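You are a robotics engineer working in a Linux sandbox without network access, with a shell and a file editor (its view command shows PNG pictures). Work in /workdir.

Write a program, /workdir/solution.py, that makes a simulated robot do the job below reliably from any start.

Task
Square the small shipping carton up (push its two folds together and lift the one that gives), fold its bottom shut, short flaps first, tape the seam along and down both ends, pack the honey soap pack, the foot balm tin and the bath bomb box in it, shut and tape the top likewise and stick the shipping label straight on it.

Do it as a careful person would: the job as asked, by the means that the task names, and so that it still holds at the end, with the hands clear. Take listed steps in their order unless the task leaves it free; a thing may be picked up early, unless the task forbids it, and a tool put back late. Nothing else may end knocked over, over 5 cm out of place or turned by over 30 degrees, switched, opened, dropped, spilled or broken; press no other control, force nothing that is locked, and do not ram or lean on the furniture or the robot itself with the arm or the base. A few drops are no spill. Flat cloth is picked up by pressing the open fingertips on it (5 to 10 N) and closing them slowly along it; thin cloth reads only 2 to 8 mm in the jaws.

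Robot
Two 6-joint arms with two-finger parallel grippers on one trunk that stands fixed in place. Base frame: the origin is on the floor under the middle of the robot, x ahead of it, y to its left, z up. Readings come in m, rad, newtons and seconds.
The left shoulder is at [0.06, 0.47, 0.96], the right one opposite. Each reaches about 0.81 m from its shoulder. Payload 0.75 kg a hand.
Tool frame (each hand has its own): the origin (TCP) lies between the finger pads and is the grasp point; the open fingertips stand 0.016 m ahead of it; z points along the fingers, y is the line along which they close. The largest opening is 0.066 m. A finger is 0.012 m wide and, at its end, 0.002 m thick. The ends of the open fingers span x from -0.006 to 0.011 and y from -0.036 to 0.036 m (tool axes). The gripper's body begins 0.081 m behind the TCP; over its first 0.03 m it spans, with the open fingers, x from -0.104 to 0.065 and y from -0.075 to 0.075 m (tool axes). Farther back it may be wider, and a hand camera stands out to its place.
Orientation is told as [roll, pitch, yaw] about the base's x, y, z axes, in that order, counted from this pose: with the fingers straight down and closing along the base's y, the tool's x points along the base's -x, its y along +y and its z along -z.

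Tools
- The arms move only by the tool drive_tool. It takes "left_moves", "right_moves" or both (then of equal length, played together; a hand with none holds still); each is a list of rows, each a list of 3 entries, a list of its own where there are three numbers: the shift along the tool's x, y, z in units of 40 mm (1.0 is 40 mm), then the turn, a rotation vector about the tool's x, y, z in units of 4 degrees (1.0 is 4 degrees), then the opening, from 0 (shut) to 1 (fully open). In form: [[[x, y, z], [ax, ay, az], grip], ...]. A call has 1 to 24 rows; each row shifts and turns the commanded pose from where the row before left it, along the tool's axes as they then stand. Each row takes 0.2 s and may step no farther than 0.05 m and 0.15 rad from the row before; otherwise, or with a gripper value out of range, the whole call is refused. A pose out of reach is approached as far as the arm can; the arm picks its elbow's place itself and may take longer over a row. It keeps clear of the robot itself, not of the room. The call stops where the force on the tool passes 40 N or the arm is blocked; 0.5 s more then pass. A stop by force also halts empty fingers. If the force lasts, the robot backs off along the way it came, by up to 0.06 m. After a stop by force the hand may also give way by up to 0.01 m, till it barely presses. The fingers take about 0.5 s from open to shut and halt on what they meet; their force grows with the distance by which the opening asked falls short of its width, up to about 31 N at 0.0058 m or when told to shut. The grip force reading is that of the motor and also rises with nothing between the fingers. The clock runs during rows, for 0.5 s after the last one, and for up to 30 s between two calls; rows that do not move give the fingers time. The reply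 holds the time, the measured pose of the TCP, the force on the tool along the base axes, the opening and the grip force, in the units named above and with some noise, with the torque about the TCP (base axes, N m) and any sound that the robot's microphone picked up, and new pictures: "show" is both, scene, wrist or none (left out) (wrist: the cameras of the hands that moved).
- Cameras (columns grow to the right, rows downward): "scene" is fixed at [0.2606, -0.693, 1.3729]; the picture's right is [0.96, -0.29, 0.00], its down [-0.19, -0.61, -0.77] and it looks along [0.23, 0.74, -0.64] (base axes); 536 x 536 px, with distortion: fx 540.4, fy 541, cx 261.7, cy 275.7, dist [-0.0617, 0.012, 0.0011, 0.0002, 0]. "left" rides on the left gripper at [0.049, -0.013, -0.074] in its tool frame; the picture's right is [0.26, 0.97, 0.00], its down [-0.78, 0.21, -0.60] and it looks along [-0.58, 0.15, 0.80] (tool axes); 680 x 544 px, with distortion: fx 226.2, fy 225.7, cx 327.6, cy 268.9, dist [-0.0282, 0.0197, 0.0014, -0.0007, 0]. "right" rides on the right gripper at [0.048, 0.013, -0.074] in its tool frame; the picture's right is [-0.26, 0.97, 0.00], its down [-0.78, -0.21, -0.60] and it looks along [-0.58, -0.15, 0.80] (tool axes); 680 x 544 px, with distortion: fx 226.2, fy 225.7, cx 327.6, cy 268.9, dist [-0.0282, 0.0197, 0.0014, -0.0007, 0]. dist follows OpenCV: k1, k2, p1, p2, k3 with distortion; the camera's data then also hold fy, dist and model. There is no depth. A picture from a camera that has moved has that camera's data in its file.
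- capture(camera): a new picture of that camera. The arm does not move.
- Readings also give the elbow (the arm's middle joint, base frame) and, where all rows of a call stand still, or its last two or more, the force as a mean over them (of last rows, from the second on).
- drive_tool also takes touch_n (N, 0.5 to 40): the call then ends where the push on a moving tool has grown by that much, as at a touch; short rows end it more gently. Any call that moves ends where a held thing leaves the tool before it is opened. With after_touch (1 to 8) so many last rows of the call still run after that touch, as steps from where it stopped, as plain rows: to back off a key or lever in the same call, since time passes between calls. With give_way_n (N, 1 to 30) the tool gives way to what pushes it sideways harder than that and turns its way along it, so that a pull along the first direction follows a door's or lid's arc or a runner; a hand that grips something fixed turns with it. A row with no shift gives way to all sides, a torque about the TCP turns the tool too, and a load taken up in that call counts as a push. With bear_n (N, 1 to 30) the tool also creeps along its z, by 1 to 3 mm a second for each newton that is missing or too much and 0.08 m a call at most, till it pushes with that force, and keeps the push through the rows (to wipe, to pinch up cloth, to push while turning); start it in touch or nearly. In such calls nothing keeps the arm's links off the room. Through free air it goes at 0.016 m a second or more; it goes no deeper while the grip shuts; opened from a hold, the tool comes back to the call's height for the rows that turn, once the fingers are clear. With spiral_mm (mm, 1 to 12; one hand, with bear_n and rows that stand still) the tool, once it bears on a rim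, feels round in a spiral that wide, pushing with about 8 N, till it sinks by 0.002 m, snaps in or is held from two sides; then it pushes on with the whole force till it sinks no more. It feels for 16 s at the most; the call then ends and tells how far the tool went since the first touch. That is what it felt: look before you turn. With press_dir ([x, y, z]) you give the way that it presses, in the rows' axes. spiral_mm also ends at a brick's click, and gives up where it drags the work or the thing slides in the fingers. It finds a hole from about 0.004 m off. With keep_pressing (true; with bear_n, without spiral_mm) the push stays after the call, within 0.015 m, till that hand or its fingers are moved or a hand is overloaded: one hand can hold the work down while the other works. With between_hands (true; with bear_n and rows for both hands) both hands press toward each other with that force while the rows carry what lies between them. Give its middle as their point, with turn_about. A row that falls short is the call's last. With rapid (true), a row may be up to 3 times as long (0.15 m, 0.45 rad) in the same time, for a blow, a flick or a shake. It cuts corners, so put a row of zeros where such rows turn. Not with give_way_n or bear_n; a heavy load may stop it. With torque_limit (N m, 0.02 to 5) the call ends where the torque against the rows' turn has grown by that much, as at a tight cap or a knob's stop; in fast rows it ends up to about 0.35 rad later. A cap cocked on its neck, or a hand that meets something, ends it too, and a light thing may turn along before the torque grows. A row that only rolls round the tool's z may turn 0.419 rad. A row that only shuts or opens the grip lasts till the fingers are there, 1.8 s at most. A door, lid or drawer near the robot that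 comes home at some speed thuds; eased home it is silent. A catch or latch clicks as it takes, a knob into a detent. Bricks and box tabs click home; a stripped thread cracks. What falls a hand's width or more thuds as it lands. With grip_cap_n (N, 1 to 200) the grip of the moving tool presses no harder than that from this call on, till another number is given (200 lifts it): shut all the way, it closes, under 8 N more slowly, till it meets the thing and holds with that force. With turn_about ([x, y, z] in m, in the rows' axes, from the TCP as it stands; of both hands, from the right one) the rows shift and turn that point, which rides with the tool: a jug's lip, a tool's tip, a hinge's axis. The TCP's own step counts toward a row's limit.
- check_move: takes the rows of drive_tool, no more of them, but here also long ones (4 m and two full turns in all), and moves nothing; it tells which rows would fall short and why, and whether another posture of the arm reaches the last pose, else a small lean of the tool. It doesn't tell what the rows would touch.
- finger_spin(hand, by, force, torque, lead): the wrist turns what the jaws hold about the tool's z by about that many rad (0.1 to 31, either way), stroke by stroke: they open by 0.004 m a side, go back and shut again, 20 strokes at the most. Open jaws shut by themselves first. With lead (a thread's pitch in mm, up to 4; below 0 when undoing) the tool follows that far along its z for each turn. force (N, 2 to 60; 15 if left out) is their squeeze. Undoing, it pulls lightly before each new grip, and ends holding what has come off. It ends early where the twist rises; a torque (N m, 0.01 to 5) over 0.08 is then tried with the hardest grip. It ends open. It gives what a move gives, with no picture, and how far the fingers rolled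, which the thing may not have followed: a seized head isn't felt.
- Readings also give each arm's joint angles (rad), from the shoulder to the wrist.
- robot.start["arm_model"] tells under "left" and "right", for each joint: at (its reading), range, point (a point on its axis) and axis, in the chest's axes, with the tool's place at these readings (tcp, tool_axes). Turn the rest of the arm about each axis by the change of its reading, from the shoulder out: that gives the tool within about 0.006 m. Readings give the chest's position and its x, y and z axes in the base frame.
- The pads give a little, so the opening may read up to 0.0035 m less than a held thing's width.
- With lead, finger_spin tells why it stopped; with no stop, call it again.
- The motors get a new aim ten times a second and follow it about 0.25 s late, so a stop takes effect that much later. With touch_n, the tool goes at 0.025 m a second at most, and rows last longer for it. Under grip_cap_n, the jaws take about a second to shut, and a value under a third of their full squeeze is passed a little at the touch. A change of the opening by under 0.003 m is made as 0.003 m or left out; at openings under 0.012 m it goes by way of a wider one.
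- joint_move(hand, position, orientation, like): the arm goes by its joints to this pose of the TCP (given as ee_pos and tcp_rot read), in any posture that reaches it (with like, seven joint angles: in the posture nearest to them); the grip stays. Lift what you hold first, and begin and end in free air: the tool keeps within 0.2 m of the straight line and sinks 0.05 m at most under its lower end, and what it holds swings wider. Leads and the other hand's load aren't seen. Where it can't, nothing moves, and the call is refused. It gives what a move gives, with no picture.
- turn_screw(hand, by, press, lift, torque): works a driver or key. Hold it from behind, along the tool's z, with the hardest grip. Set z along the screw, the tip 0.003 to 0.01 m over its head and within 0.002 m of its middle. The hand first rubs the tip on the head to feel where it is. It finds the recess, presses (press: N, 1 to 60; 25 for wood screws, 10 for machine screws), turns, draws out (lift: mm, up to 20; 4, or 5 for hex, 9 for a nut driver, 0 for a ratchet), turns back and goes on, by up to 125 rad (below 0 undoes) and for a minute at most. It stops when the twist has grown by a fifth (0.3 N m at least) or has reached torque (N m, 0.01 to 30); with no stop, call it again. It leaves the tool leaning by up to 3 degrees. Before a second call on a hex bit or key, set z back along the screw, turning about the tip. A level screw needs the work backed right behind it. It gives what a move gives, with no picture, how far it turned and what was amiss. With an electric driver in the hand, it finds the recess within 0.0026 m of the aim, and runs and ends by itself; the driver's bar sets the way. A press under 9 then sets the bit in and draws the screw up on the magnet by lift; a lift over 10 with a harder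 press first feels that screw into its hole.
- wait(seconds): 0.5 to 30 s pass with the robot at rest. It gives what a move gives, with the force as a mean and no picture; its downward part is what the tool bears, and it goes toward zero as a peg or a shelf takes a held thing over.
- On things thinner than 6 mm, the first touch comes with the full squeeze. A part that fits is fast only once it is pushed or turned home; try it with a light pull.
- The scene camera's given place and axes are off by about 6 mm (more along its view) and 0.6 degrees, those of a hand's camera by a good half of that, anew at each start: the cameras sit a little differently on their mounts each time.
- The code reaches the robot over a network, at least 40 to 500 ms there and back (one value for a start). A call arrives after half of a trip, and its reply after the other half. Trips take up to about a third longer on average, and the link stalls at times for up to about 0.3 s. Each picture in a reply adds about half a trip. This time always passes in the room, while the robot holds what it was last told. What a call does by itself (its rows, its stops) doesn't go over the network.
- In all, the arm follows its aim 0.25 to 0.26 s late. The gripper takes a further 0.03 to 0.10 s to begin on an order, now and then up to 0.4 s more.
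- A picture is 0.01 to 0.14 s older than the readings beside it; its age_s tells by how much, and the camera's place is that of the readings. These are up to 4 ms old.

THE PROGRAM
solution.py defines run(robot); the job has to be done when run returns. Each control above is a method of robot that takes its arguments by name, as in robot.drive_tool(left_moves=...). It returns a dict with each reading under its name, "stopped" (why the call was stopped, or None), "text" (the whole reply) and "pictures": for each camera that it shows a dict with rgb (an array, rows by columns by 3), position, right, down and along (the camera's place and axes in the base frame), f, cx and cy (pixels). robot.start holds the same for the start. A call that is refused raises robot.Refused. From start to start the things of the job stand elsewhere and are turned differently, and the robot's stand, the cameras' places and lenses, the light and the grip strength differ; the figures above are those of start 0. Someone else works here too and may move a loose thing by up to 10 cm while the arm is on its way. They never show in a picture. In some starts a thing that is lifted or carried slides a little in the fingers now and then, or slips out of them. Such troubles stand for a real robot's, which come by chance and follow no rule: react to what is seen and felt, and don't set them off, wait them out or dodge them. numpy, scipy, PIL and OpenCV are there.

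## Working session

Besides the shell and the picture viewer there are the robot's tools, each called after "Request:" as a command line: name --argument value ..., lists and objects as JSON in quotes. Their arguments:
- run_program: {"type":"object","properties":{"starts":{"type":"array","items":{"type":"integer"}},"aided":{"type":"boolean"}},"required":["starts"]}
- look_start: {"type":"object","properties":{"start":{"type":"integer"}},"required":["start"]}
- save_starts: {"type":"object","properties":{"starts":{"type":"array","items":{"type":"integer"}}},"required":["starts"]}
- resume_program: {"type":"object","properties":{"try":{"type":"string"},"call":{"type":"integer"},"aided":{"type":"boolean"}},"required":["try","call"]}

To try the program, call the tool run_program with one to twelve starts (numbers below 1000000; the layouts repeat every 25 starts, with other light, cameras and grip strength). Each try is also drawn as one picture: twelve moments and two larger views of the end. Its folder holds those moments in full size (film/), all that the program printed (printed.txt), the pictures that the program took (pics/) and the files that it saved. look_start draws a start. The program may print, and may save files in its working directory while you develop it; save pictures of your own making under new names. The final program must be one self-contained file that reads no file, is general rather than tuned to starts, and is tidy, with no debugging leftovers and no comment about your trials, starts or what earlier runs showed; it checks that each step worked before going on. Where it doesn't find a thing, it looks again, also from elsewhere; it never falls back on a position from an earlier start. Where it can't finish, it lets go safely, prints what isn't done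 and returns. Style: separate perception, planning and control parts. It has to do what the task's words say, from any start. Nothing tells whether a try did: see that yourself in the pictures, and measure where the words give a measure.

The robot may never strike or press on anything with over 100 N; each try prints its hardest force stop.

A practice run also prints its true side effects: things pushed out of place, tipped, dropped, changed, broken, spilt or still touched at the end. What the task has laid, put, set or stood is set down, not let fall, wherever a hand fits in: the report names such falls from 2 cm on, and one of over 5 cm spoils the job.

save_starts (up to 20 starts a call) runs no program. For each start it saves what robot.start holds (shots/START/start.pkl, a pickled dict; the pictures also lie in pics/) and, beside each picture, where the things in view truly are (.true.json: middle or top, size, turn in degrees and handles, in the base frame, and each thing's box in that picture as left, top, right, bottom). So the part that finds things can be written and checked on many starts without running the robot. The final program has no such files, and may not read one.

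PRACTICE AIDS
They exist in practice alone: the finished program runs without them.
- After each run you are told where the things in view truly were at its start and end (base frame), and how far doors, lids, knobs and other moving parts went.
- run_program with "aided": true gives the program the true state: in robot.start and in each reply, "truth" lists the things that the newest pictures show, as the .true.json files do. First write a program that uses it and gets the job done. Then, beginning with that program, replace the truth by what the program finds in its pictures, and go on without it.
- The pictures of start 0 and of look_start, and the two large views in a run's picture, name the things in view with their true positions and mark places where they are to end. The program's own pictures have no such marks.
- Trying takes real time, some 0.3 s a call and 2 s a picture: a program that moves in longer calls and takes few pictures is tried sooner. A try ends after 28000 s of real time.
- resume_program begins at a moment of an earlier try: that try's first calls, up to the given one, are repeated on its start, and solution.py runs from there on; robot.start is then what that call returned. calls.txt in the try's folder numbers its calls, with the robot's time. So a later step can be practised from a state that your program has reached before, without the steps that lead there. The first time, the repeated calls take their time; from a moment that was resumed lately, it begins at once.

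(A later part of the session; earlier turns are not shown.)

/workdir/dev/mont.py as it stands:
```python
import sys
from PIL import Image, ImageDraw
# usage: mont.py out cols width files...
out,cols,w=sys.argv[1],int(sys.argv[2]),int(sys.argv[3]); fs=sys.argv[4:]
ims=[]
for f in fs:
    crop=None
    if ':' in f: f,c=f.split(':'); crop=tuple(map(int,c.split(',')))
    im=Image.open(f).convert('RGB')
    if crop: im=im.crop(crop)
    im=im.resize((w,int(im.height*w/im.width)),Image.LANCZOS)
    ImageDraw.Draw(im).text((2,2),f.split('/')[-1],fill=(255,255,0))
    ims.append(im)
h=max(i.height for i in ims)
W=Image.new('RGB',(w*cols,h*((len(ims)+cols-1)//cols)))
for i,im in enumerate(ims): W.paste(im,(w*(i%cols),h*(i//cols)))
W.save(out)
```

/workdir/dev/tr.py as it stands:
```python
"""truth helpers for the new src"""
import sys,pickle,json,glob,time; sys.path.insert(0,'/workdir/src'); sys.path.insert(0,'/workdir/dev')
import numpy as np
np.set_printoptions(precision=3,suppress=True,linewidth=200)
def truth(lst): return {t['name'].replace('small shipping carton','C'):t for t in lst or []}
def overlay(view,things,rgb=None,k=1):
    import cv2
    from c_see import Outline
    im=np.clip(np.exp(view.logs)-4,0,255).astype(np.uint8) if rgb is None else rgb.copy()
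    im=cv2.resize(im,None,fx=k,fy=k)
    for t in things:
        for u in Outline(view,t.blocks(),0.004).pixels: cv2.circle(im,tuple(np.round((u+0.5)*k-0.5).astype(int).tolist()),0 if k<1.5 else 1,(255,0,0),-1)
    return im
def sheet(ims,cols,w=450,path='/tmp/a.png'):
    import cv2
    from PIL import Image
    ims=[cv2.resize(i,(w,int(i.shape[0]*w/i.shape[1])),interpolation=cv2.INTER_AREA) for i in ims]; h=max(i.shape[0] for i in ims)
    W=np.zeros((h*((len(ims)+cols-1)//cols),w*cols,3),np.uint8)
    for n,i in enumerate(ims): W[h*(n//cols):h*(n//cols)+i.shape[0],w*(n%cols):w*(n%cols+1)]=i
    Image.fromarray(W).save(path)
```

```bash
cd /workdir && cat src/g_job.py dev/devjob.py dev/dry.py
```

```text
from f_work import *

# ======================================================================
# The job, step by step
# ======================================================================

SQUARE = 75
LYING_AZIMUTHS = (-110, -100, -90, -80, -70, -60)
CLOSING_AZIMUTHS = (-25, -35, -45, -60, -75)


class Job(Worker):
    """Each step starts from what is known of the things, so that it can be taken up again after a failure."""

    def __init__(self, robot):
        super().__init__(robot)
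        self.gun_stroke = self.arrangement = None

    def square_up(self):
        for _ in range(5):
            if self.carton.flat:
                self.bring(LYING_AZIMUTHS, lambda carton: self.plan.squaring(carton, self.sealing_station))
                self.open_out()
            elif self.carton.fold < SQUARE:
                self.bend()
            else:
                return
        raise Failed("the carton does not stay open")

    def open_out(self):
        """Push the two folds together, and lift the far one."""
        stroke = self.ready("carton", self.plan.opening)
        self.follow(stroke, 1, step=0.01)
        found = self.control.press(left=-8 * Z, right=-8 * Z)
        way = [pose.but(found["right"]) for pose in stroke.way[2:]]
        self.control.follow(step=0.008, right=way, left=bracing(stop_pose(self.carton, 70).but(found["left"]), way))
        self.control.follow(left=stroke.partner.way[0], right=way[-1].but(0.04 * Z))
        self.find(self.carton.bent(0, 20), self.carton.bent(0, 40), self.carton)

    def bend(self):
        """Open the carton far beyond square, so that it springs back to square."""
        stroke = self.ready("carton", self.plan.bending)
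        carton = self.carton
        half, square, beyond = bending_ways(carton)
        self.follow(stroke, 1, step=0.01)
        found = self.control.press(left=-8 * Z)["left"]
        stop, *leaving = (pose.but(found) for pose in stop_leaving_way(carton))
        first = stop_pose(carton, 70).but(found) if carton.fold < 45 else stop
        self.control.follow(step=0.01, right=half[2:], left=bracing(first, half[2:]))
        self.control.follow(step=0.01, angle=0.15, right=square, left=bracing(stop, square))
        self.control.follow(left=leaving)
        self.control.follow(step=0.01, right=beyond)
        slid = carton.at(carton.p - 0.025 * carton.R[:, 0])
        self.find(slid.bent(0, 90), carton.bent(0, 65), carton.bent(0, 40), carton)

    def stand_up(self):
        """Stand the squared carton on its top flaps."""
        def standing_up(carton):
            return self.plan.standing_up(carton, self.sealing_station)

        for _ in range(3):
            if self.carton.R[2, 2] > 0.9:
                return
            if standing_up(self.carton).room <= 0:
                self.bring(LYING_AZIMUTHS, lambda carton: iter([standing_up(carton)]))
            stroke = self.ready("carton", standing_up)
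            self.lug(stroke)
            self.find(stroke.places[-1], self.carton)
        raise Failed("the carton does not stand")

    def fold_short_flaps(self):
        for _ in range(6):
            sides = [side for side in (NEAR, FAR) if self.carton.flap(side) < 75]
            if not sides:
                return
            if len(sides) == 2:
                self.bring(CLOSING_AZIMUTHS, self.plan.closing, self.plan.short_flaps)
            if len(sides) == 2 and abs(self.carton.fold - 90) > 3:
                stroke = self.ready("carton", self.plan.truing)
                self.lug(stroke)
                self.find(stroke.places[-1].bent(0, 90))
            else:
                self.hook(sides[0])
        raise Failed("the short flaps do not stay down")

    def hook(self, side):
        stroke = self.ready("carton", lambda carton: self.plan.short_flap(carton, side))
        hand, brace, way = stroke.hand, stroke.partner, stroke.way
        self.pinch(brace)
        grip = self.arm[brace.hand].pose
        self.control.follow(step=0.008, **{hand: way[1:], brace.hand: bracing(grip, way[1:])})
        self.control.wait(4)
        back = [pose.but(push=(0, 0, 0)) for pose in way[-2::-1]]
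        self.control.follow(**{hand: back, brace.hand: bracing(grip, back)})
        self.control.grip(**{brace.hand: PINCH_OPENING})
        self.control.follow(**{brace.hand: brace.way[0]})
        self.find(*(self.carton.folded(side, angle) for angle in (88, 50, self.carton.flap(side))))

    def fold_long_flaps(self):
        for _ in range(3):
            if min(self.carton.flap([RIGHT, LEFT])) > BENT:
                return
            self.bring(CLOSING_AZIMUTHS[:3], self.plan.sealing)
            second = self.ready("carton", self.plan.long_flaps)
            first, pinch = second.partner, second.partner.partner
            self.pinch(pinch)
            self.control.follow(step=0.008, right=first.way[1:], left=bracing(self.arm["left"].pose, first.way[1:]))
            self.control.press(0.006, right=-12 * Z)
            self.control.grip(left=PINCH_OPENING)
            self.control.follow(left=pinch.way[0])
            self.busy.add("right")
            self.begin(second)
            self.control.follow(step=0.008, left=second.way[1:], right=bracing(self.arm["right"].pose, second.way[1:]))
            self.control.press(0.006, left=-10 * Z)
            self.control.wait(4)
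            self.busy.clear()
            self.control.follow(step=0.01, **{one.hand: [one.way[k].but(0.006 * Z, push=(0, 0, 0)) for k in (-2, -3, -4, -5)]
                                              for one in (first, second)})
            self.control.follow(**{one.hand: one.way[-5].back(0.04).but(push=(0, 0, 0)) for one in (first, second)})
            self.find(self.carton.folded([RIGHT, LEFT], 50), self.carton.folded(RIGHT, 50), self.carton)
        raise Failed("the long flaps do not stay down")

    def fetch_gun(self):
        self.gun_stroke = self.ready(GUN.name, self.plan.fetching)
        arm, (_, grip, low, high) = self.arm["right"], self.gun_stroke.way
        self.control.follow(step=0.01, right=grip)
        self.control.grip(right=0.0)
        self.check_grip("right", GUN_HANDLE)
        self.held["right"], arm.load = gun_in_hand(), GUN_HALF_LIFTED
        self.control.follow(step=0.01, right=low.but(width=0.0))
        arm.load = GUN_LIFTED
        self.control.follow(step=0.012, right=high.but(width=0.0))
        self.check_grip("right", GUN_HANDLE)

    def return_gun(self):
        arm, (above, grip, _, _) = self.arm["right"], self.gun_stroke.way
        self.travel("right", self.gun_stroke.postures[-1])
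        self.control.settle("right")
        self.control.follow(right=grip.but(0.13 * Z, 0.0))
        arm.load = GUN_HALF_LIFTED
        self.control.follow(step=0.008, right=grip.but(0.004 * Z, 0.0))
        arm.load = None
        self.let_go("right", 0.05)
        self.control.follow(right=above.but(0.04 * Z, 0.05))

    def tape(self):
        """Hold the long flaps shut, and roll the tape up the far end, along the seam and down the near end."""
        self.bring(CLOSING_AZIMUTHS[:3], self.plan.sealing)
        hold = self.ready("carton", self.plan.hold)
        self.follow(hold, slice(1, None), step=0.006)
        self.control.press(0.008, left=-16 * Z)
        self.busy.add("left")
        carton = self.find(self.carton.folded(range(4), 90))
        self.fetch_gun()
        stroke = self.plan.taping(carton, self.held["right"])
        self.make_way(stroke)
        self.begin(stroke)
        gun = self.held["right"] = gun_in_view(self.held["right"], self.arm["right"].now, self.look("scene", "right"))
        far, onto, along, near = tape_ways(carton, gun)
        steady = self.plan.steady(carton, stroke)
        self.control.follow(step=0.007, right=far + onto)
        self.busy = {"right"}
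        self.control.follow(left=hold.way[-1].back(0.06))
        self.begin(steady)
        self.follow(steady, slice(1, None), step=0.01)
        self.control.press(0.008, left=-12 * Z)
        self.control.follow(step=0.007, right=along + near, left=bracing(self.arm["left"].pose, along + near))
        self.control.follow(left=steady.way[1::-1])
        self.busy.clear()
        self.return_gun()
        self.find(carton)

    def turn_over(self):
        self.bring((-65, -50, -35, -20), lambda carton: iter([self.plan.turning(carton)]))
        stroke = self.ready("carton", self.plan.turning)
        self.clamp(stroke)
        self.find(stroke.places[-1].upended(), self.carton)

    def splay(self):
        """Bend the long flaps outward, to make room for the hand."""
        def splaying(carton):
            yield self.plan.splaying(carton)

        for _ in range(3):
            if max(self.carton.flap([RIGHT, LEFT])) < -25:
                return
            self.bring((-45, -30, -15, 0), splaying)
            self.lug(self.ready("carton", self.plan.splaying))
            self.find(self.carton.folded([RIGHT, LEFT], SPLAYED), self.carton)
        raise Failed("the long flaps do not stay open")

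    def pack(self):
        self.splay()
        station = self.carton.placed(self.packing_station.middle, self.packing_station.azimuth)
        self.arrangement = self.arrangement or self.plan.arrangement(station)
        names = [good.name for good in GOODS if good.name not in self.packed]
        for name in names:
            if self.plan.packing_in(self.world.things[name], station, self.arrangement).room <= ENOUGH:
                self.park(name, station.blocks())

        def packing(carton):
            yield Stroke(self.plan.arranging(carton, self.arrangement))
            yield from (self.plan.packing_in(self.world.things[name], carton, self.arrangement) for name in names)

        self.bring_to(station, packing, ENOUGH)
        for name in names:
            def planning(good):
                return self.plan.packing_in(good, self.carton, self.arrangement, self.on_table(but=name))

            if planning(self.world.things[name]).room <= 0:
                self.park(name, self.carton.blocks())
            self.move_good(name, planning)
            self.packed.add(name)
            self.world.things.pop(name)
            self.find(self.carton)

    def label(self):
        self.bring((-45, -30, -15, 0), self.plan.labelling)
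        peel = self.ready(LABEL.name, lambda label: self.plan.peeling(label, self.carton))
        self.control.follow(step=0.008, left=peel.way[1:3])
        self.control.grip(left=0.0)
        self.control.follow(step=0.006, left=[pose.but(width=0.0) for pose in peel.way[3:]])
        self.held["left"] = label_in_hand(peel.way[2])
        lay = self.plan.laying(self.carton)
        self.begin(lay)
        self.control.follow(step=0.005, left=lay.way[1:-3])
        self.busy.add("left")
        self.dab(self.plan.dabbing(self.carton, DABS[:1], lay), stay=True)
        self.let_go("left", lay.way[-3].width)
        self.control.follow(step=0.005, left=lay.way[-3:])
        self.busy.clear()
        self.control.follow(right=self.arm["right"].pose.but(0.03 * Z, push=(0, 0, 0)))
        self.rest("left")
        self.dab(self.plan.dabbing(self.carton, DABS))
        self.find(label_place(self.carton))

    def dab(self, stroke, stay=False):
        self.begin(stroke)
        for above, spot in zip(stroke.way[1::3], stroke.way[2::3]):
            self.control.follow(step=0.01, right=[above, spot])
            self.control.press(0.008, right=-8 * Z)
            if not stay:
                self.control.follow(right=above)

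    def recover(self):
        """Get the hands free after a failure, put the gun back, and see where the carton is."""
        self.busy.clear()
        for hand, arm in self.arm.items():
            if self.held.get(hand, self.carton).name != GUN.name:
                self.let_go(hand, max(arm.pose.width, min(arm.width + 0.02, OPEN)))
            self.control.follow(**{hand: arm.now.back(0.03).but(0.03 * Z, arm.pose.width)})
        if "right" in self.held:
            self.return_gun()
        self.find(self.carton)

    def steps(self):
        closing = [("fold the short flaps", self.fold_short_flaps), ("fold the long flaps", self.fold_long_flaps),
                   ("tape the seam", self.tape)]
        return ([("find the things", self.survey), ("square the carton up", self.square_up), ("stand it up", self.stand_up)]
                + [(words + " of the bottom", step) for words, step in closing]
                + [("turn the carton over", self.turn_over), ("pack the goods", self.pack)]
                + [(words + " of the top", step) for words, step in closing]
                + [("stick the label on", self.label), ("take the hands away", lambda: self.rest(*HANDS))])
"""the real Job with logging against the truth, checkpoints and a stop"""
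import sys,os,glob,pickle,time,traceback,warnings; warnings.filterwarnings('ignore')
sys.path.insert(0,'/workdir/dev')
from tr import truth
import f_work,g_job,c_see,e_ctl
from g_job import *
_log=open('log.txt','a',buffering=1)
def log(*a): print(*a,file=_log)
def mm(v): return '['+' '.join('%.0f'%x for x in np.atleast_1d(v)*1e3)+']'
def ints(v): return '['+' '.join('%.0f'%x for x in np.atleast_1d(v))+']'
class Spy:
    def __init__(s,robot): s.robot=robot; s.start=robot.start; s.Refused=robot.Refused; s.n=0; s.time=robot.start['time']; s.truth={}; s.last=robot.start
    def __getattr__(s,name):
        def call(**k):
            r=getattr(s.robot,name)(**k); s.n+=1
            if 'time' in r: s.time=r['time']; s.last=r
            if name=='capture': s.truth.update(truth(r.get('truth')))
            else: s.truth={}
            if r.get('heard'): log('      heard',r['heard'],'#%d'%s.n)
            if r.get('stopped'): log('      STOP',r['stopped'],'#%d'%s.n)
            return r
        return call
NAMES={'tape gun':'blue tape gun','label':'shipping label'}
def against(thing,T):
    if thing is None: return 'None'
    if thing.name!='carton':
        t=T.get(NAMES.get(thing.name,thing.name)); p=thing.p+(thing.R@[-.1415,.0505,0] if thing.name==GUN.name else 0)
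        o=f'{thing.name[:9]} {mm(p)} {azimuth_of(thing.R[:,0]):.0f}'
        return o+(f" err{mm(p-t['centre'])} yaw {t['yaw']} tilt {t['tilt']}" if t else '')
    o=f'carton {mm(thing.middle)} az{thing.azimuth:.1f} {ints(thing.angles[:5])}'
    C=thing.blocks().mean(1); W=[np.array(t['centre']) for k,t in T.items() if k=='C' or k.endswith(' wall')]
    if W:
        E=np.array([C[np.linalg.norm(C[:4]-w,axis=1).argmin()]-w for w in W]); o+=f' err{mm(E.mean(0))}~{np.linalg.norm(E-E.mean(0),axis=1).max()*1e3:.0f}'
        A={}
        for k,t in T.items():
            if k.endswith(' flap'):
                H=[thing.wall(i)[0]+s*HINGE_HEIGHT[i]*thing.R[:,2] for s in (1,-1) for i in range(4)]
                A[int(np.linalg.norm(np.array(H)-t['pivot'],axis=1).argmin())]=t['now']
        g=lambda r:' '.join('%.0f'%A[i] if i in A else '?' for i in r)
        o+=f" true fold {T.get('C left wall',{}).get('now','?')} [{g(range(4))}] [{g(range(4,8))}] yaw {T.get('C',{}).get('yaw','?')} tilt {T.get('C',{}).get('tilt','?')}"
    return o
class DevControl(Control):
    verbose=False
    def tell(s,tag,hands):
        o=f'    {tag} #{s.robot.n}'
        for h in hands:
            a=s.arm[h]; o+=f' {h[0].upper()}{mm(a.now.p)} lag{mm(a.lag)} a{np.linalg.norm(turn_vector(a.now.R.T@a.pose.R))/DEG:.1f} w{a.width*1e3:.1f} F{ints(a.force)}'
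        log(o)
    def follow(s,step=0.02,angle=0.1,hold=0,**ways):
        super().follow(step,angle,hold,**ways); f=sys._getframe(1)
        while f.f_code.co_name in ('follow','grip','pinch') : f=f.f_back
        if f.f_code.co_name not in ('begin','settle','press'): s.tell(f'{f.f_code.co_name}:{f.f_lineno}',ways)
    def press(s,*a,**k):
        r=super().press(*a,**k); s.tell('press '+' '.join(mm(v) for v in r.values()),k); return r
class DevJob(Job):
    def __init__(s,robot):
        f_work.Control=DevControl; super().__init__(Spy(robot)); s.spy=s.control.robot
        def wrap_(mod,name):
            real=getattr(c_see,name)
            def call(*a):
                t0=time.process_time(); r=real(*a); views=a[-1]
                shown=r.carried(ORIGIN,a[1]) if name=='gun_in_view' else r
                log(f'  {name} #{s.spy.n} t{s.spy.time:.0f}',against(shown,s.spy.truth),'' if r is None else f'agree {agreement(shown,views):.2f}',f'{time.process_time()-t0:.0f}s')
                if r is None: log('     expected',against(a[0][0] if name=='locate' else a[0],s.spy.truth))
                with open('looks.pkl','ab') as f: pickle.dump((name,s.spy.n,a[:-1],[(v.camera,v.q,v.call,v.table_hue) for v in views],s.world.rig.errors,dict(s.spy.truth),r),f)
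                return r
            setattr(mod,name,call)
        wrap_(f_work,'locate'); wrap_(f_work,'confirm'); wrap_(g_job,'gun_in_view')
    def look(s,*cameras):
        views=super().look(*cameras)
        for k,v in enumerate(views): v.call=s.spy.n-len(views)+1+k
        return views
    def survey(s):
        super().survey(); T=truth(s.spy.start.get('truth'))
        for t in s.world.things.values(): log('  ',against(t,T))
        log('   edge %.2f leaflet'%-s.world.margin(np.array([0.0,-0.1,0])),mm(s.world.leaflet.p),'offsets',(s.world.rig.errors[[*range(6),*range(18,24)]]/DEG).round(1),'seal',mm(s.sealing_station.middle[:2]),round(s.sealing_station.azimuth),'pack',mm(s.packing_station.middle[:2]),round(s.packing_station.azimuth))
    def ready(s,name,planning):
        k=super().ready(name,planning); log(f'  ready for {sys._getframe(1).f_code.co_name} #{s.spy.n} {k.hand} room {k.room*1e3:.0f}',(f'to {mm(k.places[-1].middle)} {azimuth_of(k.places[-1].R[:,0]):.0f}' if k.places else '')); return k
    def save(s,k):
        state={n:v for n,v in vars(s).items() if n not in ('control','spy')}
        with open('state.pkl','ab') as f: pickle.dump((s.spy.n,s.spy.time,s.spy.last['right_ee_pos'],s.spy.last['left_ee_pos'],k,state),f)
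    def restore(s):
        st=s.spy.start
        for name in sorted(glob.glob('/workdir/runs/*/state.pkl'),reverse=True):
            with open(name,'rb') as f:
                while True:
                    try: n,t,r,l,k,state=pickle.load(f)
                    except Exception: break
                    if -0.06<st['time']-t<8 and np.allclose(r,st['right_ee_pos'],atol=1e-3) and np.allclose(l,st['left_ee_pos'],atol=1e-3):
                        vars(s).update(state); s.control.arm=s.arm; s.spy.n=n; s.plan=Planner(s.world); log('restored',name,n,k); return k
        raise RuntimeError('no checkpoint')
def go(robot,stop=None,tries=2,job=DevJob):
    j=job(robot); first=j.restore() if robot.start['time']>0 else 0; words=''
    try:
        for k,(words,step) in list(enumerate(j.steps()))[first:]:
            if k: j.save(k)
            if k==stop: break
            log(f'== {k} {words} #{j.spy.n} t{j.spy.time:.0f} cpu{time.process_time():.0f}')
            for attempt in range(tries):
                try:
                    if attempt: j.recover()
                    step(); break
                except Failed as e:
                    log('!! FAILED',e,' < '.join(f'{x.name}:{x.lineno}' for x in traceback.extract_tb(e.__traceback__)[:0:-1]),f'#{j.spy.n}')
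            else: print('gave up at',words); break
        log(f'== end #{j.spy.n} t{j.spy.time:.0f} cpu{time.process_time():.0f}')
    except Exception: log(traceback.format_exc()); print('crash at',words)
"""kinematic dry run of the whole job with belief as perception"""
import sys; sys.path.insert(0,'/workdir/dev')
from mock import *
from worlds import world
import f_work,g_job,traceback
from g_job import *
def f(c): return f'({c.middle[0]:.2f} {c.middle[1]:+.2f} {azimuth_of(c.R[:,0]):+.0f})'
class Dry(Job):
    def look(s,*c): s.control.robot.pics+=len(c); return []
    def survey(s):
        s.rest(*HANDS); s.world=world(s.layout); s.plan=Planner(s.world); s.choose_stations()
    def check_grip(s,*a): pass
    def park(s,name,t): super().park(name,t); s.log.append('park '+name[:4]+f(s.world.things[name]))
    def drag(s,k): super().drag(k); s.log.append('drag'+f(k.places[-1]))
    def lug(s,k): super().lug(k); s.log.append(('two' if k.partner else 'lug')+f(k.places[-1]))
    def clamp(s,k): super().clamp(k); s.log.append('clamp'+f(k.places[-1]))
f_work.locate=lambda g,v:g[0]; f_work.confirm=lambda t,v:t; g_job.gun_in_view=lambda g,h,v:g
def one(n):
    m=Mock(n); j=Dry(m); m.control=j.control; j.layout=n; j.log=[]; t0=time.time()
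    try:
        for words,step in j.steps():
            t1=time.time(); step(); j.log.append('|'+(f'{time.time()-t1:.0f}s' if time.time()-t1>15 else ''))
        res='OK'
    except Exception as e:
        res=f'FAIL {words}: {e!r} '+' < '.join(f'{x.name}:{x.lineno}' for x in traceback.extract_tb(e.__traceback__)[:0:-1])+' carton'+f(j.carton)
    print(n,res,f'cpu {time.time()-t0:.0f} sim {m.t:.0f} calls {m.calls} pics {m.pics}','' if 'Q' in sys.argv else ' '.join(j.log),flush=True)
if __name__=='__main__':
    import multiprocessing as mp
    mp.Pool(2).map(one,[int(a) for a in sys.argv[1:] if a.isdigit()] or range(25),1)
```

```bash
cd /workdir && cat src/c_see.py; cat dev/tr.py dev/show.sh solution.py
```

```text
from b_things import *

# ======================================================================
# Perception: things and cameras fitted to outlines in the pictures
# ======================================================================

# Hue of each material as (log R/G, log G/B), counted from that of the table top.
HUES = {"table": (0.0, 0.0), "card": (0.34, 0.2), "yellow": (0.36, 0.88), "purple": (0.36, -0.53),
        "grey": (0.14, -0.09), "blue": (-0.27, -0.5), "tape": (0.62, 0.6), "floor": (0.24, 0.0),
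        "green": (-0.2, 0.11)}

# How far a thing may be from where it is expected: shift (m), turn and a carton's angles (rad).
ON_TABLE = np.array([0.1, 0.1, 0.0003, 0.1 * DEG, 0.1 * DEG, 40 * DEG])
IN_HAND = np.array([0.01, 0.01, 0.01, 8 * DEG, 8 * DEG, 8 * DEG])
PIXEL_NOISE = 2.0
SURE = 0.6
CERTAIN = 0.75


def sample(image, pixels):
    return cv2.remap(image, pixels[..., 0].astype(np.float32), pixels[..., 1].astype(np.float32),
                     cv2.INTER_LINEAR, borderMode=cv2.BORDER_REPLICATE)


def disc(radius):
    return cv2.getStructuringElement(cv2.MORPH_ELLIPSE, (2 * radius + 1, 2 * radius + 1))


class View:
    """A picture with its camera and the material of each pixel; q are the joint readings of its arm."""

    def __init__(self, camera, picture, q=None, table_hue=None):
        self.camera, self.q = camera, q
        u, _, v = np.linalg.svd(np.array([picture["right"], picture["down"], picture["along"]]).T)
        self.position, self.R = self.told = np.array(picture["position"], float), u @ v
        self.focal = np.array([picture["f"], picture.get("fy", picture["f"])])
        self.middle = np.array([picture["cx"], picture["cy"]])
        self.lens = np.array(picture.get("dist", np.zeros(5)), float)
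        self.logs = np.log(cv2.GaussianBlur(np.asarray(picture["rgb"], np.float32), (0, 0), 0.8) + 4)
        hue, light = self.logs[..., :2] - self.logs[..., 1:], self.logs.mean(2)
        green = (hue[..., 0] < -0.01) & (hue[..., 1] > hue[..., 0] + 0.16) & (light > np.log(55))
        plain = green.sum() > 500
        self.table_hue = np.median(hue[green], 0) if table_hue is None and plain else table_hue
        self.hue = hue = hue - (0 if self.table_hue is None else self.table_hue)
        light = light - (np.median(light[green]) if plain else np.log(120))
        nearest = np.argmin([2 * (hue[..., 0] - a) ** 2 + (hue[..., 1] - b) ** 2 for a, b in HUES.values()], 0)
        self.masks = {name: nearest == k for k, name in enumerate(HUES)}
        pale = self.masks["grey"] | self.masks["floor"]
        self.dark = (light < -0.55) & (pale | (light < -1.2))
        self.masks["white"] = pale & (light > 0.05)
        self.hidden = self.dark.astype(np.float32)
        self.bodies = {}

    def body(self, colours):
        """How much each pixel belongs to a thing of these colours."""
        if colours not in self.bodies:
            mask = (np.any([self.masks[c] for c in colours], 0) & ~self.dark).astype(np.uint8)
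            if "white" in colours:
                mask = cv2.morphologyEx(mask, cv2.MORPH_CLOSE, disc(3))
            elif len(colours) == 1 and colours != ("table",):
                full = np.array(HUES[colours[0]])
                mask |= cv2.dilate(mask, disc(3)) & (self.hue @ full > 0.45 * full @ full)
            self.bodies[colours] = cv2.GaussianBlur(mask.astype(np.float32), (0, 0), 0.8)
        return self.bodies[colours]

    def project(self, points):
        local = (points - self.position) @ self.R
        depth = np.maximum(local[..., 2], 0.01)
        x, y = local[..., 0] / depth, local[..., 1] / depth
        k1, k2, p1, p2, k3 = self.lens
        r2 = np.minimum(x * x + y * y, 4.0)
        gain = 1 + r2 * (k1 + r2 * (k2 + r2 * k3))
        bent = np.stack([x * gain + 2 * p1 * x * y + p2 * (r2 + 2 * x * x),
                         y * gain + 2 * p2 * x * y + p1 * (r2 + 2 * y * y)], -1)
        return bent * self.focal + self.middle

    def on_level(self, pixel, height):
        flat = cv2.undistortPoints(((pixel - self.middle) / self.focal).reshape(1, 1, 2), np.eye(3), self.lens)
        ray = self.R @ np.append(flat, 1)
        return self.position + ray * (height - self.position[2]) / min(ray[2], -1e-3)

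    def inside(self, pixels, margin=3):
        return ((pixels > margin) & (pixels < np.array(self.dark.shape[::-1]) - 1 - margin)).all(-1)

    def shadow_of(self, blocks):
        """The pixels that blocks cover."""
        cover = np.zeros(self.dark.shape, np.uint8)
        steps = np.linspace(0, 1, 4)[:, None, None, None]
        points = (blocks[:, BLOCK_EDGES[:, 0]] * (1 - steps) + blocks[:, BLOCK_EDGES[:, 1]] * steps).swapaxes(0, 1)
        ahead = (points - self.position) @ self.R[:, 2] > 0.01
        for pixels, front in zip(np.round(np.clip(self.project(points), -2000, 2000) * 16).astype(np.int32), ahead):
            if front.sum() > 2:
                cv2.fillConvexPoly(cover, cv2.convexHull(pixels[front]), 1, shift=4)
        return cover


class Outline:
    """Points on the outline of a group of blocks in one view."""

    def __init__(self, view, blocks, spacing=0.008):
        self.view = view
        first, last = blocks[:, BLOCK_EDGES[:, 0]], blocks[:, BLOCK_EDGES[:, 1]]
        counts = (np.linalg.norm(last - first, axis=-1) / spacing).astype(int)
        planes = np.cross(first - view.position, last - view.position)
        sides = np.einsum("bej,bcj->bec", planes, blocks - view.position)
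        which, edge = np.nonzero(((sides.min(2) > -1e-10) | (sides.max(2) < 1e-10)) & (counts > 0))
        n = counts[which, edge]
        self.share = ((np.arange(n.sum()) - np.repeat(n.cumsum() - n, n) + 0.5) / np.repeat(n, n))[:, None]
        self.which, self.ends = np.repeat(which, n), BLOCK_EDGES[np.repeat(edge, n)]
        points = self.points(blocks)
        self.pixels = view.project(points)
        along = view.project(points + 0.002 * np.repeat((last - first)[which, edge], n, 0)) - self.pixels
        away = np.repeat((-planes * np.sign(sides.sum(2))[..., None])[which, edge], n, 0)
        outward = view.project(points + 0.001 * away / (np.linalg.norm(away, axis=1, keepdims=True) + 1e-12))
        self.normal = along[:, ::-1] * (1, -1) / (np.linalg.norm(along, axis=1, keepdims=True) + 1e-12)
        self.normal *= np.sign(((outward - self.pixels) * self.normal).sum(1))[:, None]
        self.keep(view.inside(self.pixels) & ((points - view.position) @ view.R[:, 2] > 0.02))
        if len(self.pixels):
            self.keep(sample(view.shadow_of(blocks), self.beside([2.0, 4.5])).max(1) == 0)

    def points(self, blocks):
        first, last = (blocks[..., self.which, end, :] for end in self.ends.T)
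        return first * (1 - self.share) + last * self.share

    def beside(self, offsets):
        return self.pixels[:, None] + np.asarray(offsets)[:, None] * self.normal[:, None]

    def keep(self, chosen):
        for name in ("share", "which", "ends", "pixels", "normal"):
            setattr(self, name, getattr(self, name)[chosen])

    def match(self, colours, reach):
        """Move the points to the nearest edge of a body of these colours, and drop those without one."""
        if not len(self.pixels):
            return
        offsets = np.arange(-reach - 4, reach + 5)
        pixels = self.beside(offsets)
        blind = np.maximum(sample(self.view.hidden, pixels) * (colours != LABEL.colours), ~self.view.inside(pixels, 1))
        windows = np.lib.stride_tricks.sliding_window_view(sample(self.view.body(colours), pixels), 9, 1)
        contrast = windows @ np.array([0, 1, 1, 0.5, 0, -0.5, -1, -1, 0]) / 2.5
        contrast *= np.lib.stride_tricks.sliding_window_view(blind, 9, 1)[..., 6:].min(2) < 0.5
        index = np.arange(len(pixels))
        best = (contrast * (1 - 0.5 * np.abs(offsets[4:-4]) / (reach + 1))).argmax(1)
        self.pixels = self.pixels + (offsets[4:-4][best] + windows[index, best][:, 2:7].sum(1) - 2.5)[:, None] * self.normal
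        self.keep(contrast[index, best] > 0.55)

    def miss(self, points):
        return ((self.view.project(points) - self.pixels) * self.normal).sum(-1)


class Rig:
    """How the joints, shoulders and cameras truly stand against what the robot tells of them."""

    JOINTS = np.array([1.5, 0.4, 0.4, 3.0, 2.0, 3.0]) * DEG
    BASE = np.array([0.006, 0.006, 0.004, 0.4 * DEG, 0.4 * DEG, 0.01 * DEG])
    MOUNT = np.array([0.004] * 3 + [0.35 * DEG] * 3)
    SPREAD = np.concatenate([JOINTS, BASE, MOUNT, JOINTS, BASE, MOUNT, 2 * MOUNT])

    def __init__(self):
        self.errors = np.zeros(len(self.SPREAD))

    def linkage(self, hand):
        return Linkage(hand, self.errors[18 * HANDS.index(hand):][:12])

    def place(self, view):
        """Put the view's camera where it truly was, and note how each error shifts and turns it."""
        position, R = view.told
        view.shifts, view.turns = np.zeros((2, len(self.errors), 3))
        k = 36
        if view.camera in HANDS:
            k = 18 * HANDS.index(view.camera) + 12
            read = Linkage(view.camera).forward(view.q)
            points, lines, true_p, true_R = self.linkage(view.camera).chain(view.q)
            position, R = true_p + true_R @ read.R.T @ (position - read.p), true_R @ read.R.T @ R
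            view.shifts[k - 12:k - 6], view.turns[k - 12:k - 6] = np.cross(lines, position - points), lines
            view.shifts[k - 6:k - 3] = view.turns[k - 3:k] = np.eye(3)
            view.shifts[k - 3:k] = np.cross(np.eye(3), position - points[0])
        view.position, view.R = position + R @ self.errors[k:k + 3], R @ turn(self.errors[k + 3:k + 6])
        view.shifts[k:k + 3] = view.turns[k + 3:k + 6] = R.T
        return view


def refine(things, spreads, views, reaches, rig=None):
    """Things moved onto their outlines; with a rig, that is corrected along with them."""
    starts = np.cumsum([0] + [len(spread) for spread in spreads])
    firmness = np.concatenate(list(spreads) + ([rig.SPREAD] if rig else [])) ** -2.0
    total = np.concatenate([np.zeros(starts[-1])] + ([rig.errors] if rig else []))
    for reach in reaches:
        slopes, misses = [np.zeros((0, len(total)))], [np.zeros(0)]
        for thing, first, last in zip(things, starts, starts[1:]):
            blocks = thing.blocks()
            changes = np.array([thing.moved(step).blocks() - blocks for step in 1e-4 * np.eye(last - first)]) / 1e-4
            for view in views:
                outline = Outline(view, blocks)
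                outline.match(thing.colours, reach)
                points = outline.points(blocks)
                misses.append(outline.miss(points))
                rise = (outline.miss(points + 1e-4 * np.eye(3)[:, None]) - misses[-1]).T / 1e-4
                slopes.append(np.zeros((len(points), len(total))))
                slopes[-1][:, first:last] = (outline.points(changes) * rise).sum(2).T
                if rig:
                    slopes[-1][:, starts[-1]:] = -rise @ view.shifts.T - np.cross(points - view.position, rise) @ view.turns.T
        slopes, misses, step = np.concatenate(slopes), np.concatenate(misses), np.zeros(len(total))
        noise = max(PIXEL_NOISE, reach / 2)
        for _ in range(5):
            weighted = slopes.T / (1 + ((misses + slopes @ step) / (0.3 * reach)) ** 2) / noise ** 2
            step = -np.linalg.solve(weighted @ slopes + np.diag(firmness), weighted @ misses + firmness * total)
        total += step
        things = [thing.moved(step[first:last]) for thing, first, last in zip(things, starts, starts[1:])]
        if rig:
            rig.errors = total[starts[-1]:].copy()
            for view in views:
                rig.place(view)
    return things


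def agreement(thing, views):
    """The share of the thing's visible outline that the pictures bear out."""
    blocks, found, wanted = thing.blocks(), 0, 0
    for view in views:
        outline = Outline(view, blocks)
        if len(outline.pixels):
            if thing.colours != LABEL.colours:
                outline.keep(sample(view.hidden, outline.beside([-3.0, 0.0, 3.0])).max(1) < 0.5)
            wanted += len(outline.pixels)
            outline.match(thing.colours, 3)
            found += (np.abs(outline.miss(outline.points(blocks))) < 2.5).sum()
    return found / (wanted + 5)


def sightings(thing, views):
    """Places over the table where a patch of the thing's colours has about the thing's size."""
    places = []
    for view in views:
        mask = cv2.morphologyEx((view.body(thing.colours) > 0.5).astype(np.uint8), cv2.MORPH_OPEN, disc(2))
        _, _, stats, centres = cv2.connectedComponentsWithStats(mask)
        for area, centre in zip(stats[1:, 4], centres[1:]):
            place = view.on_level(centre, thing.blocks()[..., 2].mean())
            if area > 60 and 0.15 < place[0] < 0.85 and abs(place[1]) < 0.8:
                ratio = area / max(1, view.shadow_of(thing.centred(place).blocks()).sum())
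                if 0.3 < ratio < 2.5:
                    places.append((abs(np.log(ratio)), place))
    distinct = []
    for _, place in sorted(places, key=lambda one: one[0] - sum(np.linalg.norm(one[1] - p) < 0.03 for _, p in places)):
        if all(np.linalg.norm(place - other) > 0.03 for other in distinct):
            distinct.append(place)
    return distinct[:6]


def overlap(thing, views):
    """How much of the thing falls on its colours in the pictures."""
    blocks = thing.blocks()
    points = (0.75 * blocks + 0.25 * blocks.mean(1, keepdims=True)).reshape(1, -1, 3)
    return sum(sample(view.body(thing.colours), pixels)[view.inside(pixels)].sum()
               for view in views for pixels in [view.project(points)])


def best_fit(guesses, spread, views):
    """The guess that fits the pictures best, refined, and its agreement with them."""
    guesses = sorted(guesses, key=lambda guess: -overlap(guess, views))[:8]
    rough = [refine([guess], [spread], views, (24, 14, 8))[0] for guess in guesses]
    if not rough:
        return None, 0.0
    if len(rough) > 1:
        rough.sort(key=lambda thing: -agreement(thing, views))
    thing = refine(rough[:1], [spread], views, (10, 6, 4, 3))[0]
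    return thing, agreement(thing, views)


def guesses_for(thing, views):
    """The thing, resting as it does, at each of its sightings and turned every way."""
    if thing.name == GUN.name:
        roll, _ = best_fit(guesses_for(ROLL.at(thing.p), views), ON_TABLE, views)
        return [thing.at(roll.p - R @ ROLL_IN_GUN, R) for R in map(about_z, np.arange(0, 360, 10) * DEG) if roll]
    middle = thing.blocks().mean((0, 1)) - thing.middle
    return [thing.centred(place - Q @ middle, Q @ thing.R) for place in sightings(thing, views)
            for Q in [about_z(a * DEG) for a in range(0, max(thing.symmetry, 1), 15)]]


def spread_of(thing):
    """How far a thing may be from where it is expected. A flap that is shut or bears the carton stays as it is."""
    if not isinstance(thing, Carton):
        return ON_TABLE
    flaps = np.where(thing.angles[1:] > 80, 1.0, [10.0] * 4 + [2.0] * 4) if thing.R[2, 2] > 0.9 else np.ones(8)
    return np.concatenate([ON_TABLE, np.append(0.3 if thing.angles[1:].max() > 80 else 10.0, flaps) * DEG])


def search(thing, views):
    """The thing wherever on the table the pictures show it, or None."""
    found, share = best_fit(guesses_for(thing, views), spread_of(thing), views)
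    return found if share > SURE else None


def locate(guesses, views):
    """A thing in the state that fits the pictures best, at its expected place or else elsewhere; or None."""
    found, share = max((best_fit([guess], spread_of(guess), views) for guess in guesses), key=lambda fit: fit[1])
    if share > CERTAIN:
        return found
    found, share = max([(found, share)] + [best_fit(guesses_for(guess, views), spread_of(guess), views) for guess in guesses],
                       key=lambda fit: fit[1])
    return found if share > SURE else None


def confirm(thing, views):
    """The thing corrected by pictures from close by, or None if it is no longer there."""
    found = refine([thing], [spread_of(thing) / 25], views, (14, 9, 5, 3))[0]
    return found if agreement(found, views) > SURE and np.linalg.norm(found.middle - thing.middle) < 0.012 else None


def gun_in_view(gun, hand, views):
    """The gun in the tool axes of the hand that holds it, corrected by the pictures."""
    found = refine([gun.carried(ORIGIN, hand)], [IN_HAND], views, (20, 14, 8, 5, 3))[0]
    if agreement(found, views) < SURE / 2:
        raise Failed("the tape gun does not hang from the hand as it should")
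    return found.carried(hand, ORIGIN)


def seen_on_table(views, cells, colour):
    """For each view and each place of the table's plane, whether it is seen in that colour."""
    seen = []
    for view in views:
        pixels = view.project(cells)
        ahead = view.inside(pixels) & ((cells - view.position) @ view.R[:, 2] > 0.05)
        seen.append(ahead & (sample((view.masks[colour] & ~view.dark).astype(np.float32), pixels) > 0.9))
    return np.array(seen)


def largest_patch(mask):
    _, labels, stats, _ = cv2.connectedComponentsWithStats(cv2.morphologyEx(mask.astype(np.uint8), cv2.MORPH_OPEN, disc(1)))
    if len(stats) < 2:
        raise Failed("the table is not in sight")
    return labels == 1 + stats[1:, 4].argmax()


def map_table(views):
    """The table's outline as half planes, and the leaflet that stands at its back."""
    cells = np.stack(np.meshgrid(np.arange(0.1, 1.0, 0.01), np.arange(-1.0, 0.8, 0.01), [TABLE]), -1)[:, :, 0]
    table = seen_on_table(views, cells, "table")
    outward = np.array([((view.position[0] > cells[..., 0]) | (cells[..., 0] > 0.38))
                        & ((view.position[1] < cells[..., 1]) | (cells[..., 1] < 0.2)) for view in views])
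    top = largest_patch((table & outward).any(0) & (table.sum(0) > 1))
    edges = ConvexHull(cells[top][:, :2]).equations
    within = (cells[..., :2] @ edges[:, :2].T + edges[:, 2]).max(-1) < 0
    hidden = cells[largest_patch(within & (seen_on_table(views, cells, "white").sum(0) > 2 + 3 * table.sum(0)))]
    foot = hidden[hidden[:, 0] < hidden[:, 0].min() + 0.08]
    guess = LEAFLET.at([foot[:, 0].mean() + 0.03, foot[:, 1].mean(), TABLE])
    return edges, refine([guess], [ON_TABLE / (2, 2, 1, 1, 1, 4)], views, (24, 14, 8, 5))[0]


class World:
    """What is known of the cameras and arms, the table, and the things on it."""

    def __init__(self):
        self.rig, self.hues = Rig(), {}
        self.edges = self.leaflet = self.feeder = None
        self.things = {}

    def view(self, camera, picture, q):
        view = View(camera, picture, q, self.hues.get(camera))
        self.hues[camera] = view.table_hue
        return self.rig.place(view)

    def survey(self, views):
        """Correct the rig by the things in sight and find them all; the names of those that are not found."""
        kinds = [Carton().lying(np.zeros(3), -90), SOAP.resting(), BOMB.resting(), LABEL.resting(LABEL_LEVEL)]
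        marks = [search(kind, [view for view in views if view.camera == "scene"]) or search(kind, views) for kind in kinds]
        marks = [mark for mark in marks if mark]
        marks = refine(marks, [spread_of(mark) for mark in marks], views, (30, 24, 18, 12, 8, 5, 3, 3), self.rig)
        self.things = {mark.name: mark for mark in marks if agreement(mark, views) > SURE}
        for kind in kinds + [TIN.resting(), GUN.resting()]:
            self.things[kind.name] = self.things.get(kind.name) or search(kind, views)
        missing = [name for name, thing in self.things.items() if thing is None]
        if not missing:
            self.edges, self.leaflet = map_table(views)
            self.things["carton"] = self.carton.lying(self.carton.middle, wrap(self.carton.azimuth + 90, 180) - 90)
            self.take_label(self.things[LABEL.name])
        return missing

    def take_label(self, label):
        self.things[LABEL.name] = label = label.at(label.p, about_z(wrap(azimuth_of(label.R[:, 0]), 180) * DEG))
        self.feeder = FEEDER.at(label.p, label.R)

    @property
    def carton(self):
        return self.things["carton"]

    def margin(self, points):
        """How far points lie within the table's edges, at the least."""
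        return -(points.reshape(-1, 3)[:, :2] @ self.edges[:, :2].T + self.edges[:, 2]).max()
"""truth helpers for the new src"""
import sys,pickle,json,glob,time; sys.path.insert(0,'/workdir/src'); sys.path.insert(0,'/workdir/dev')
import numpy as np
np.set_printoptions(precision=3,suppress=True,linewidth=200)
def truth(lst): return {t['name'].replace('small shipping carton','C'):t for t in lst or []}
def overlay(view,things,rgb=None,k=1):
    import cv2
    from c_see import Outline
    im=np.clip(np.exp(view.logs)-4,0,255).astype(np.uint8) if rgb is None else rgb.copy()
    im=cv2.resize(im,None,fx=k,fy=k)
    for t in things:
        for u in Outline(view,t.blocks(),0.004).pixels: cv2.circle(im,tuple(np.round((u+0.5)*k-0.5).astype(int).tolist()),0 if k<1.5 else 1,(255,0,0),-1)
    return im
def sheet(ims,cols,w=450,path='/tmp/a.png'):
    import cv2
    from PIL import Image
    ims=[cv2.resize(i,(w,int(i.shape[0]*w/i.shape[1])),interpolation=cv2.INTER_AREA) for i in ims]; h=max(i.shape[0] for i in ims)
    W=np.zeros((h*((len(ims)+cols-1)//cols),w*cols,3),np.uint8)
    for n,i in enumerate(ims): W[h*(n//cols):h*(n//cols)+i.shape[0],w*(n%cols):w*(n%cols+1)]=i
    Image.fromarray(W).save(path)
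#!/bin/bash
# show.sh [cols width n_last pattern]: log of the newest run and a montage of its pictures
cd /workdir; R=$(ls -d runs/* | tail -1); echo $R
[ -z "$NOLOG" ] && cut -c1-${CUT:-200} $R/log.txt | tail -${TAIL:-60}
F=$(ls $R/pics/*${4}*.png | grep -v /000_ | tail -${3:-6})
[ -n "$F" ] && python3 dev/mont.py /tmp/a.png ${1:-3} ${2:-420} $F
true
import os,sys
os.environ['OMP_NUM_THREADS']=os.environ['OPENBLAS_NUM_THREADS']='1'
sys.path.insert(0,'/workdir/dev')
import devjob
def run(robot): devjob.go(robot,stop=3,tries=1)
```

```bash
cd /workdir && ls runs/061_start0 runs/061_start0/film; ls runs/019*; cat runs/019*/log.txt | cut -c1-200 | tail -30; cat runs/019*/solution.py | head -80
```

```text
runs/061_start0:
calls.txt
film
film.png
log.txt
looks.pkl
pics
printed.txt
solution.py
state.pkl

runs/061_start0/film:
00_0s.png
01_11s.png
02_30s.png
03_54s.png
04_74s.png
05_95s.png
06_113s.png
07_131s.png
08_146s.png
09_181s.png
10_202s.png
11_221s.png
calls.txt
data.pkl
film
film.png
log.txt
pics
printed.txt
solution.py
left_ee_pos: [0.4438, 0.1309, 0.8825]
left_tcp_rot: [-0.002, -0.756, -1.571]
left_ft_force: [2.4, -1.6, -1.0]
left_moment: [-0.03, -0.01, -0.02]
left_grip_width: 0.0659
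left_grasp_force: 0.0
left_joint angles: [0.483, 0.469, 0.0, 1.716, 0.976, 0.824, -1.733]
left_elbow: [0.2269, 0.382, 1.201]
right_ee_pos: [0.456, -0.1264, 0.8561]
right_tcp_rot: [0.346, -0.014, -0.021]
right_ft_force: [-4.5, -5.3, 14.2]
right_still pressing with: 6
right_moment: [-0.49, 0.2, 0.02]
right_grip_width: 0.
[down145] t=59 R[ 0.458 -0.122  0.857] e[2. 2. 8.] F[-3. -6. 14.] w66
      C[0.459, -0.124, 0.742] y-89.0 t0 Bb=0 Bt=0 bw=45 Fb=0 Ft=1 Lb=0 lw=135 Rb=-0 Rt=-0 rw=135
STOP stopped in row 9 (right hand): the force on the tool passed its limit at 42 N (the reading
[down160] t=62 R[ 0.465 -0.111  0.86 ] e[0. 0. 0.] F[1. 0. 4.] w66
      C[0.467, -0.115, 0.742] y-89.0 t0 Bb=0 Bt=-3 bw=45 Fb=0 Ft=1 Lb=0 lw=135 Rb=-0 Rt=-0 rw=135
     * stops so far 1, the hardest at 42 N
STOP stopped in row 12 (right hand): the force on the tool passed its limit at 42 N (the readin
[down170] t=65 R[ 0.468 -0.11   0.862] e[0. 0. 0.] F[ 0. -1.  3.] w66
      C[0.468, -0.114, 0.742] y-90.0 t0 Bb=0 Bt=-4 bw=45 Fb=0 Ft=1 Lb=0 lw=135 Rb=-0 Rt=-0 rw=135
     * stops so far 2, the hardest at 42 N
   cap C[0.468, -0.114, 0.742] y-90.0 t0 Bb=0 Bt=-3 bw=45 Fb=0 Ft=1 Lb=0 lw=135 Rb=-0 Rt=-0 rw=135
[up] t=70 R[ 0.465 -0.111  0.948] e[ -2.  -1. -14.] F[-0.  0. -1.] w66
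      C[0.466, -0.085, 0.742] y-90.0 t0 Bb=0 Bt=-1 bw=88 Lb=0 Lt=1 lw=92 Rb=-0 Rt=-0 rw=92
     * stops so far 2, the hardest at 42 N
[up] t=75 R[ 0.466 -0.137  1.028] e[ -1.   2. -14.] F[-0.  2. -2.] w66
     * stops so far 2, the hardest at 42 N
import os,sys,time
sys.path.insert(0,'/workdir/dev')
from lib1 import *
def run(robot):
    b=Bot1(robot)
    X=0.445; A=-0.035; C=-0.405; Z=0.74
    def right(K,el):
        R=aim(90,el,90); d=R[:,1]*(-np.sign(R[1,1]))
        return np.array(K)-0.016*R[:,2]-0.033*d,R
    def tip(p,R): return p+0.016*R[:,2]+0.033*R[:,1]*(-np.sign(R[1,1]))
    b.by('on',right=[0,0.032,0],step=0.005,hold=1)
    pd=(b.cmd['right'][1].T@[0,0,-1]).tolist()
    b.by('press',right=[0,0,0],hold=12,kw=dict(bear_n=12,press_dir=pd,keep_pressing=True))
    print(b.last['text'][:500])
    b.cap('scene')
    b.by('Lback',left=[0,0.03,0.005],step=0.005)
    b.by('Lback',left=[0,0.12,0.12],step=0.03)
    b.cap('scene')
    K0=tip(*b.cmd['right'])
    def K(th):
        t=np.radians(th)
        return K0+[0,-0.15*np.cos(t),0.15*(np.sin(t)-1)]
    for a,c in ((90,110),(110,130)):
        b.path([{'right':right(K(t),70)} for t in np.arange(a+2.5,c+1,2.5)],tag='arc%d'%c,hold=0,bear_n=6,press_dir=pd,keep_pressing=True)
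        b.cap('scene')
    print(b.last['text'][:500])
    b.cmd['right']=b.meas('right')
    K1=tip(*b.cmd['right'])
    for th in (145,160,170):
        b.to('down%d'%th,right=right([K1[0],K1[1],Z+0.15*np.sin(np.radians(th))],np.interp(th,[130,170],[70,88])),step=0.005,hold=1)
    b.cap('scene')
    b.by('up',right=[0,0,0.10],step=0.005,hold=1)
    b.cap('scene')
    b.by('up',right=[0,-0.03,0.08],step=0.005,hold=1)
    b.cap('scene')
```

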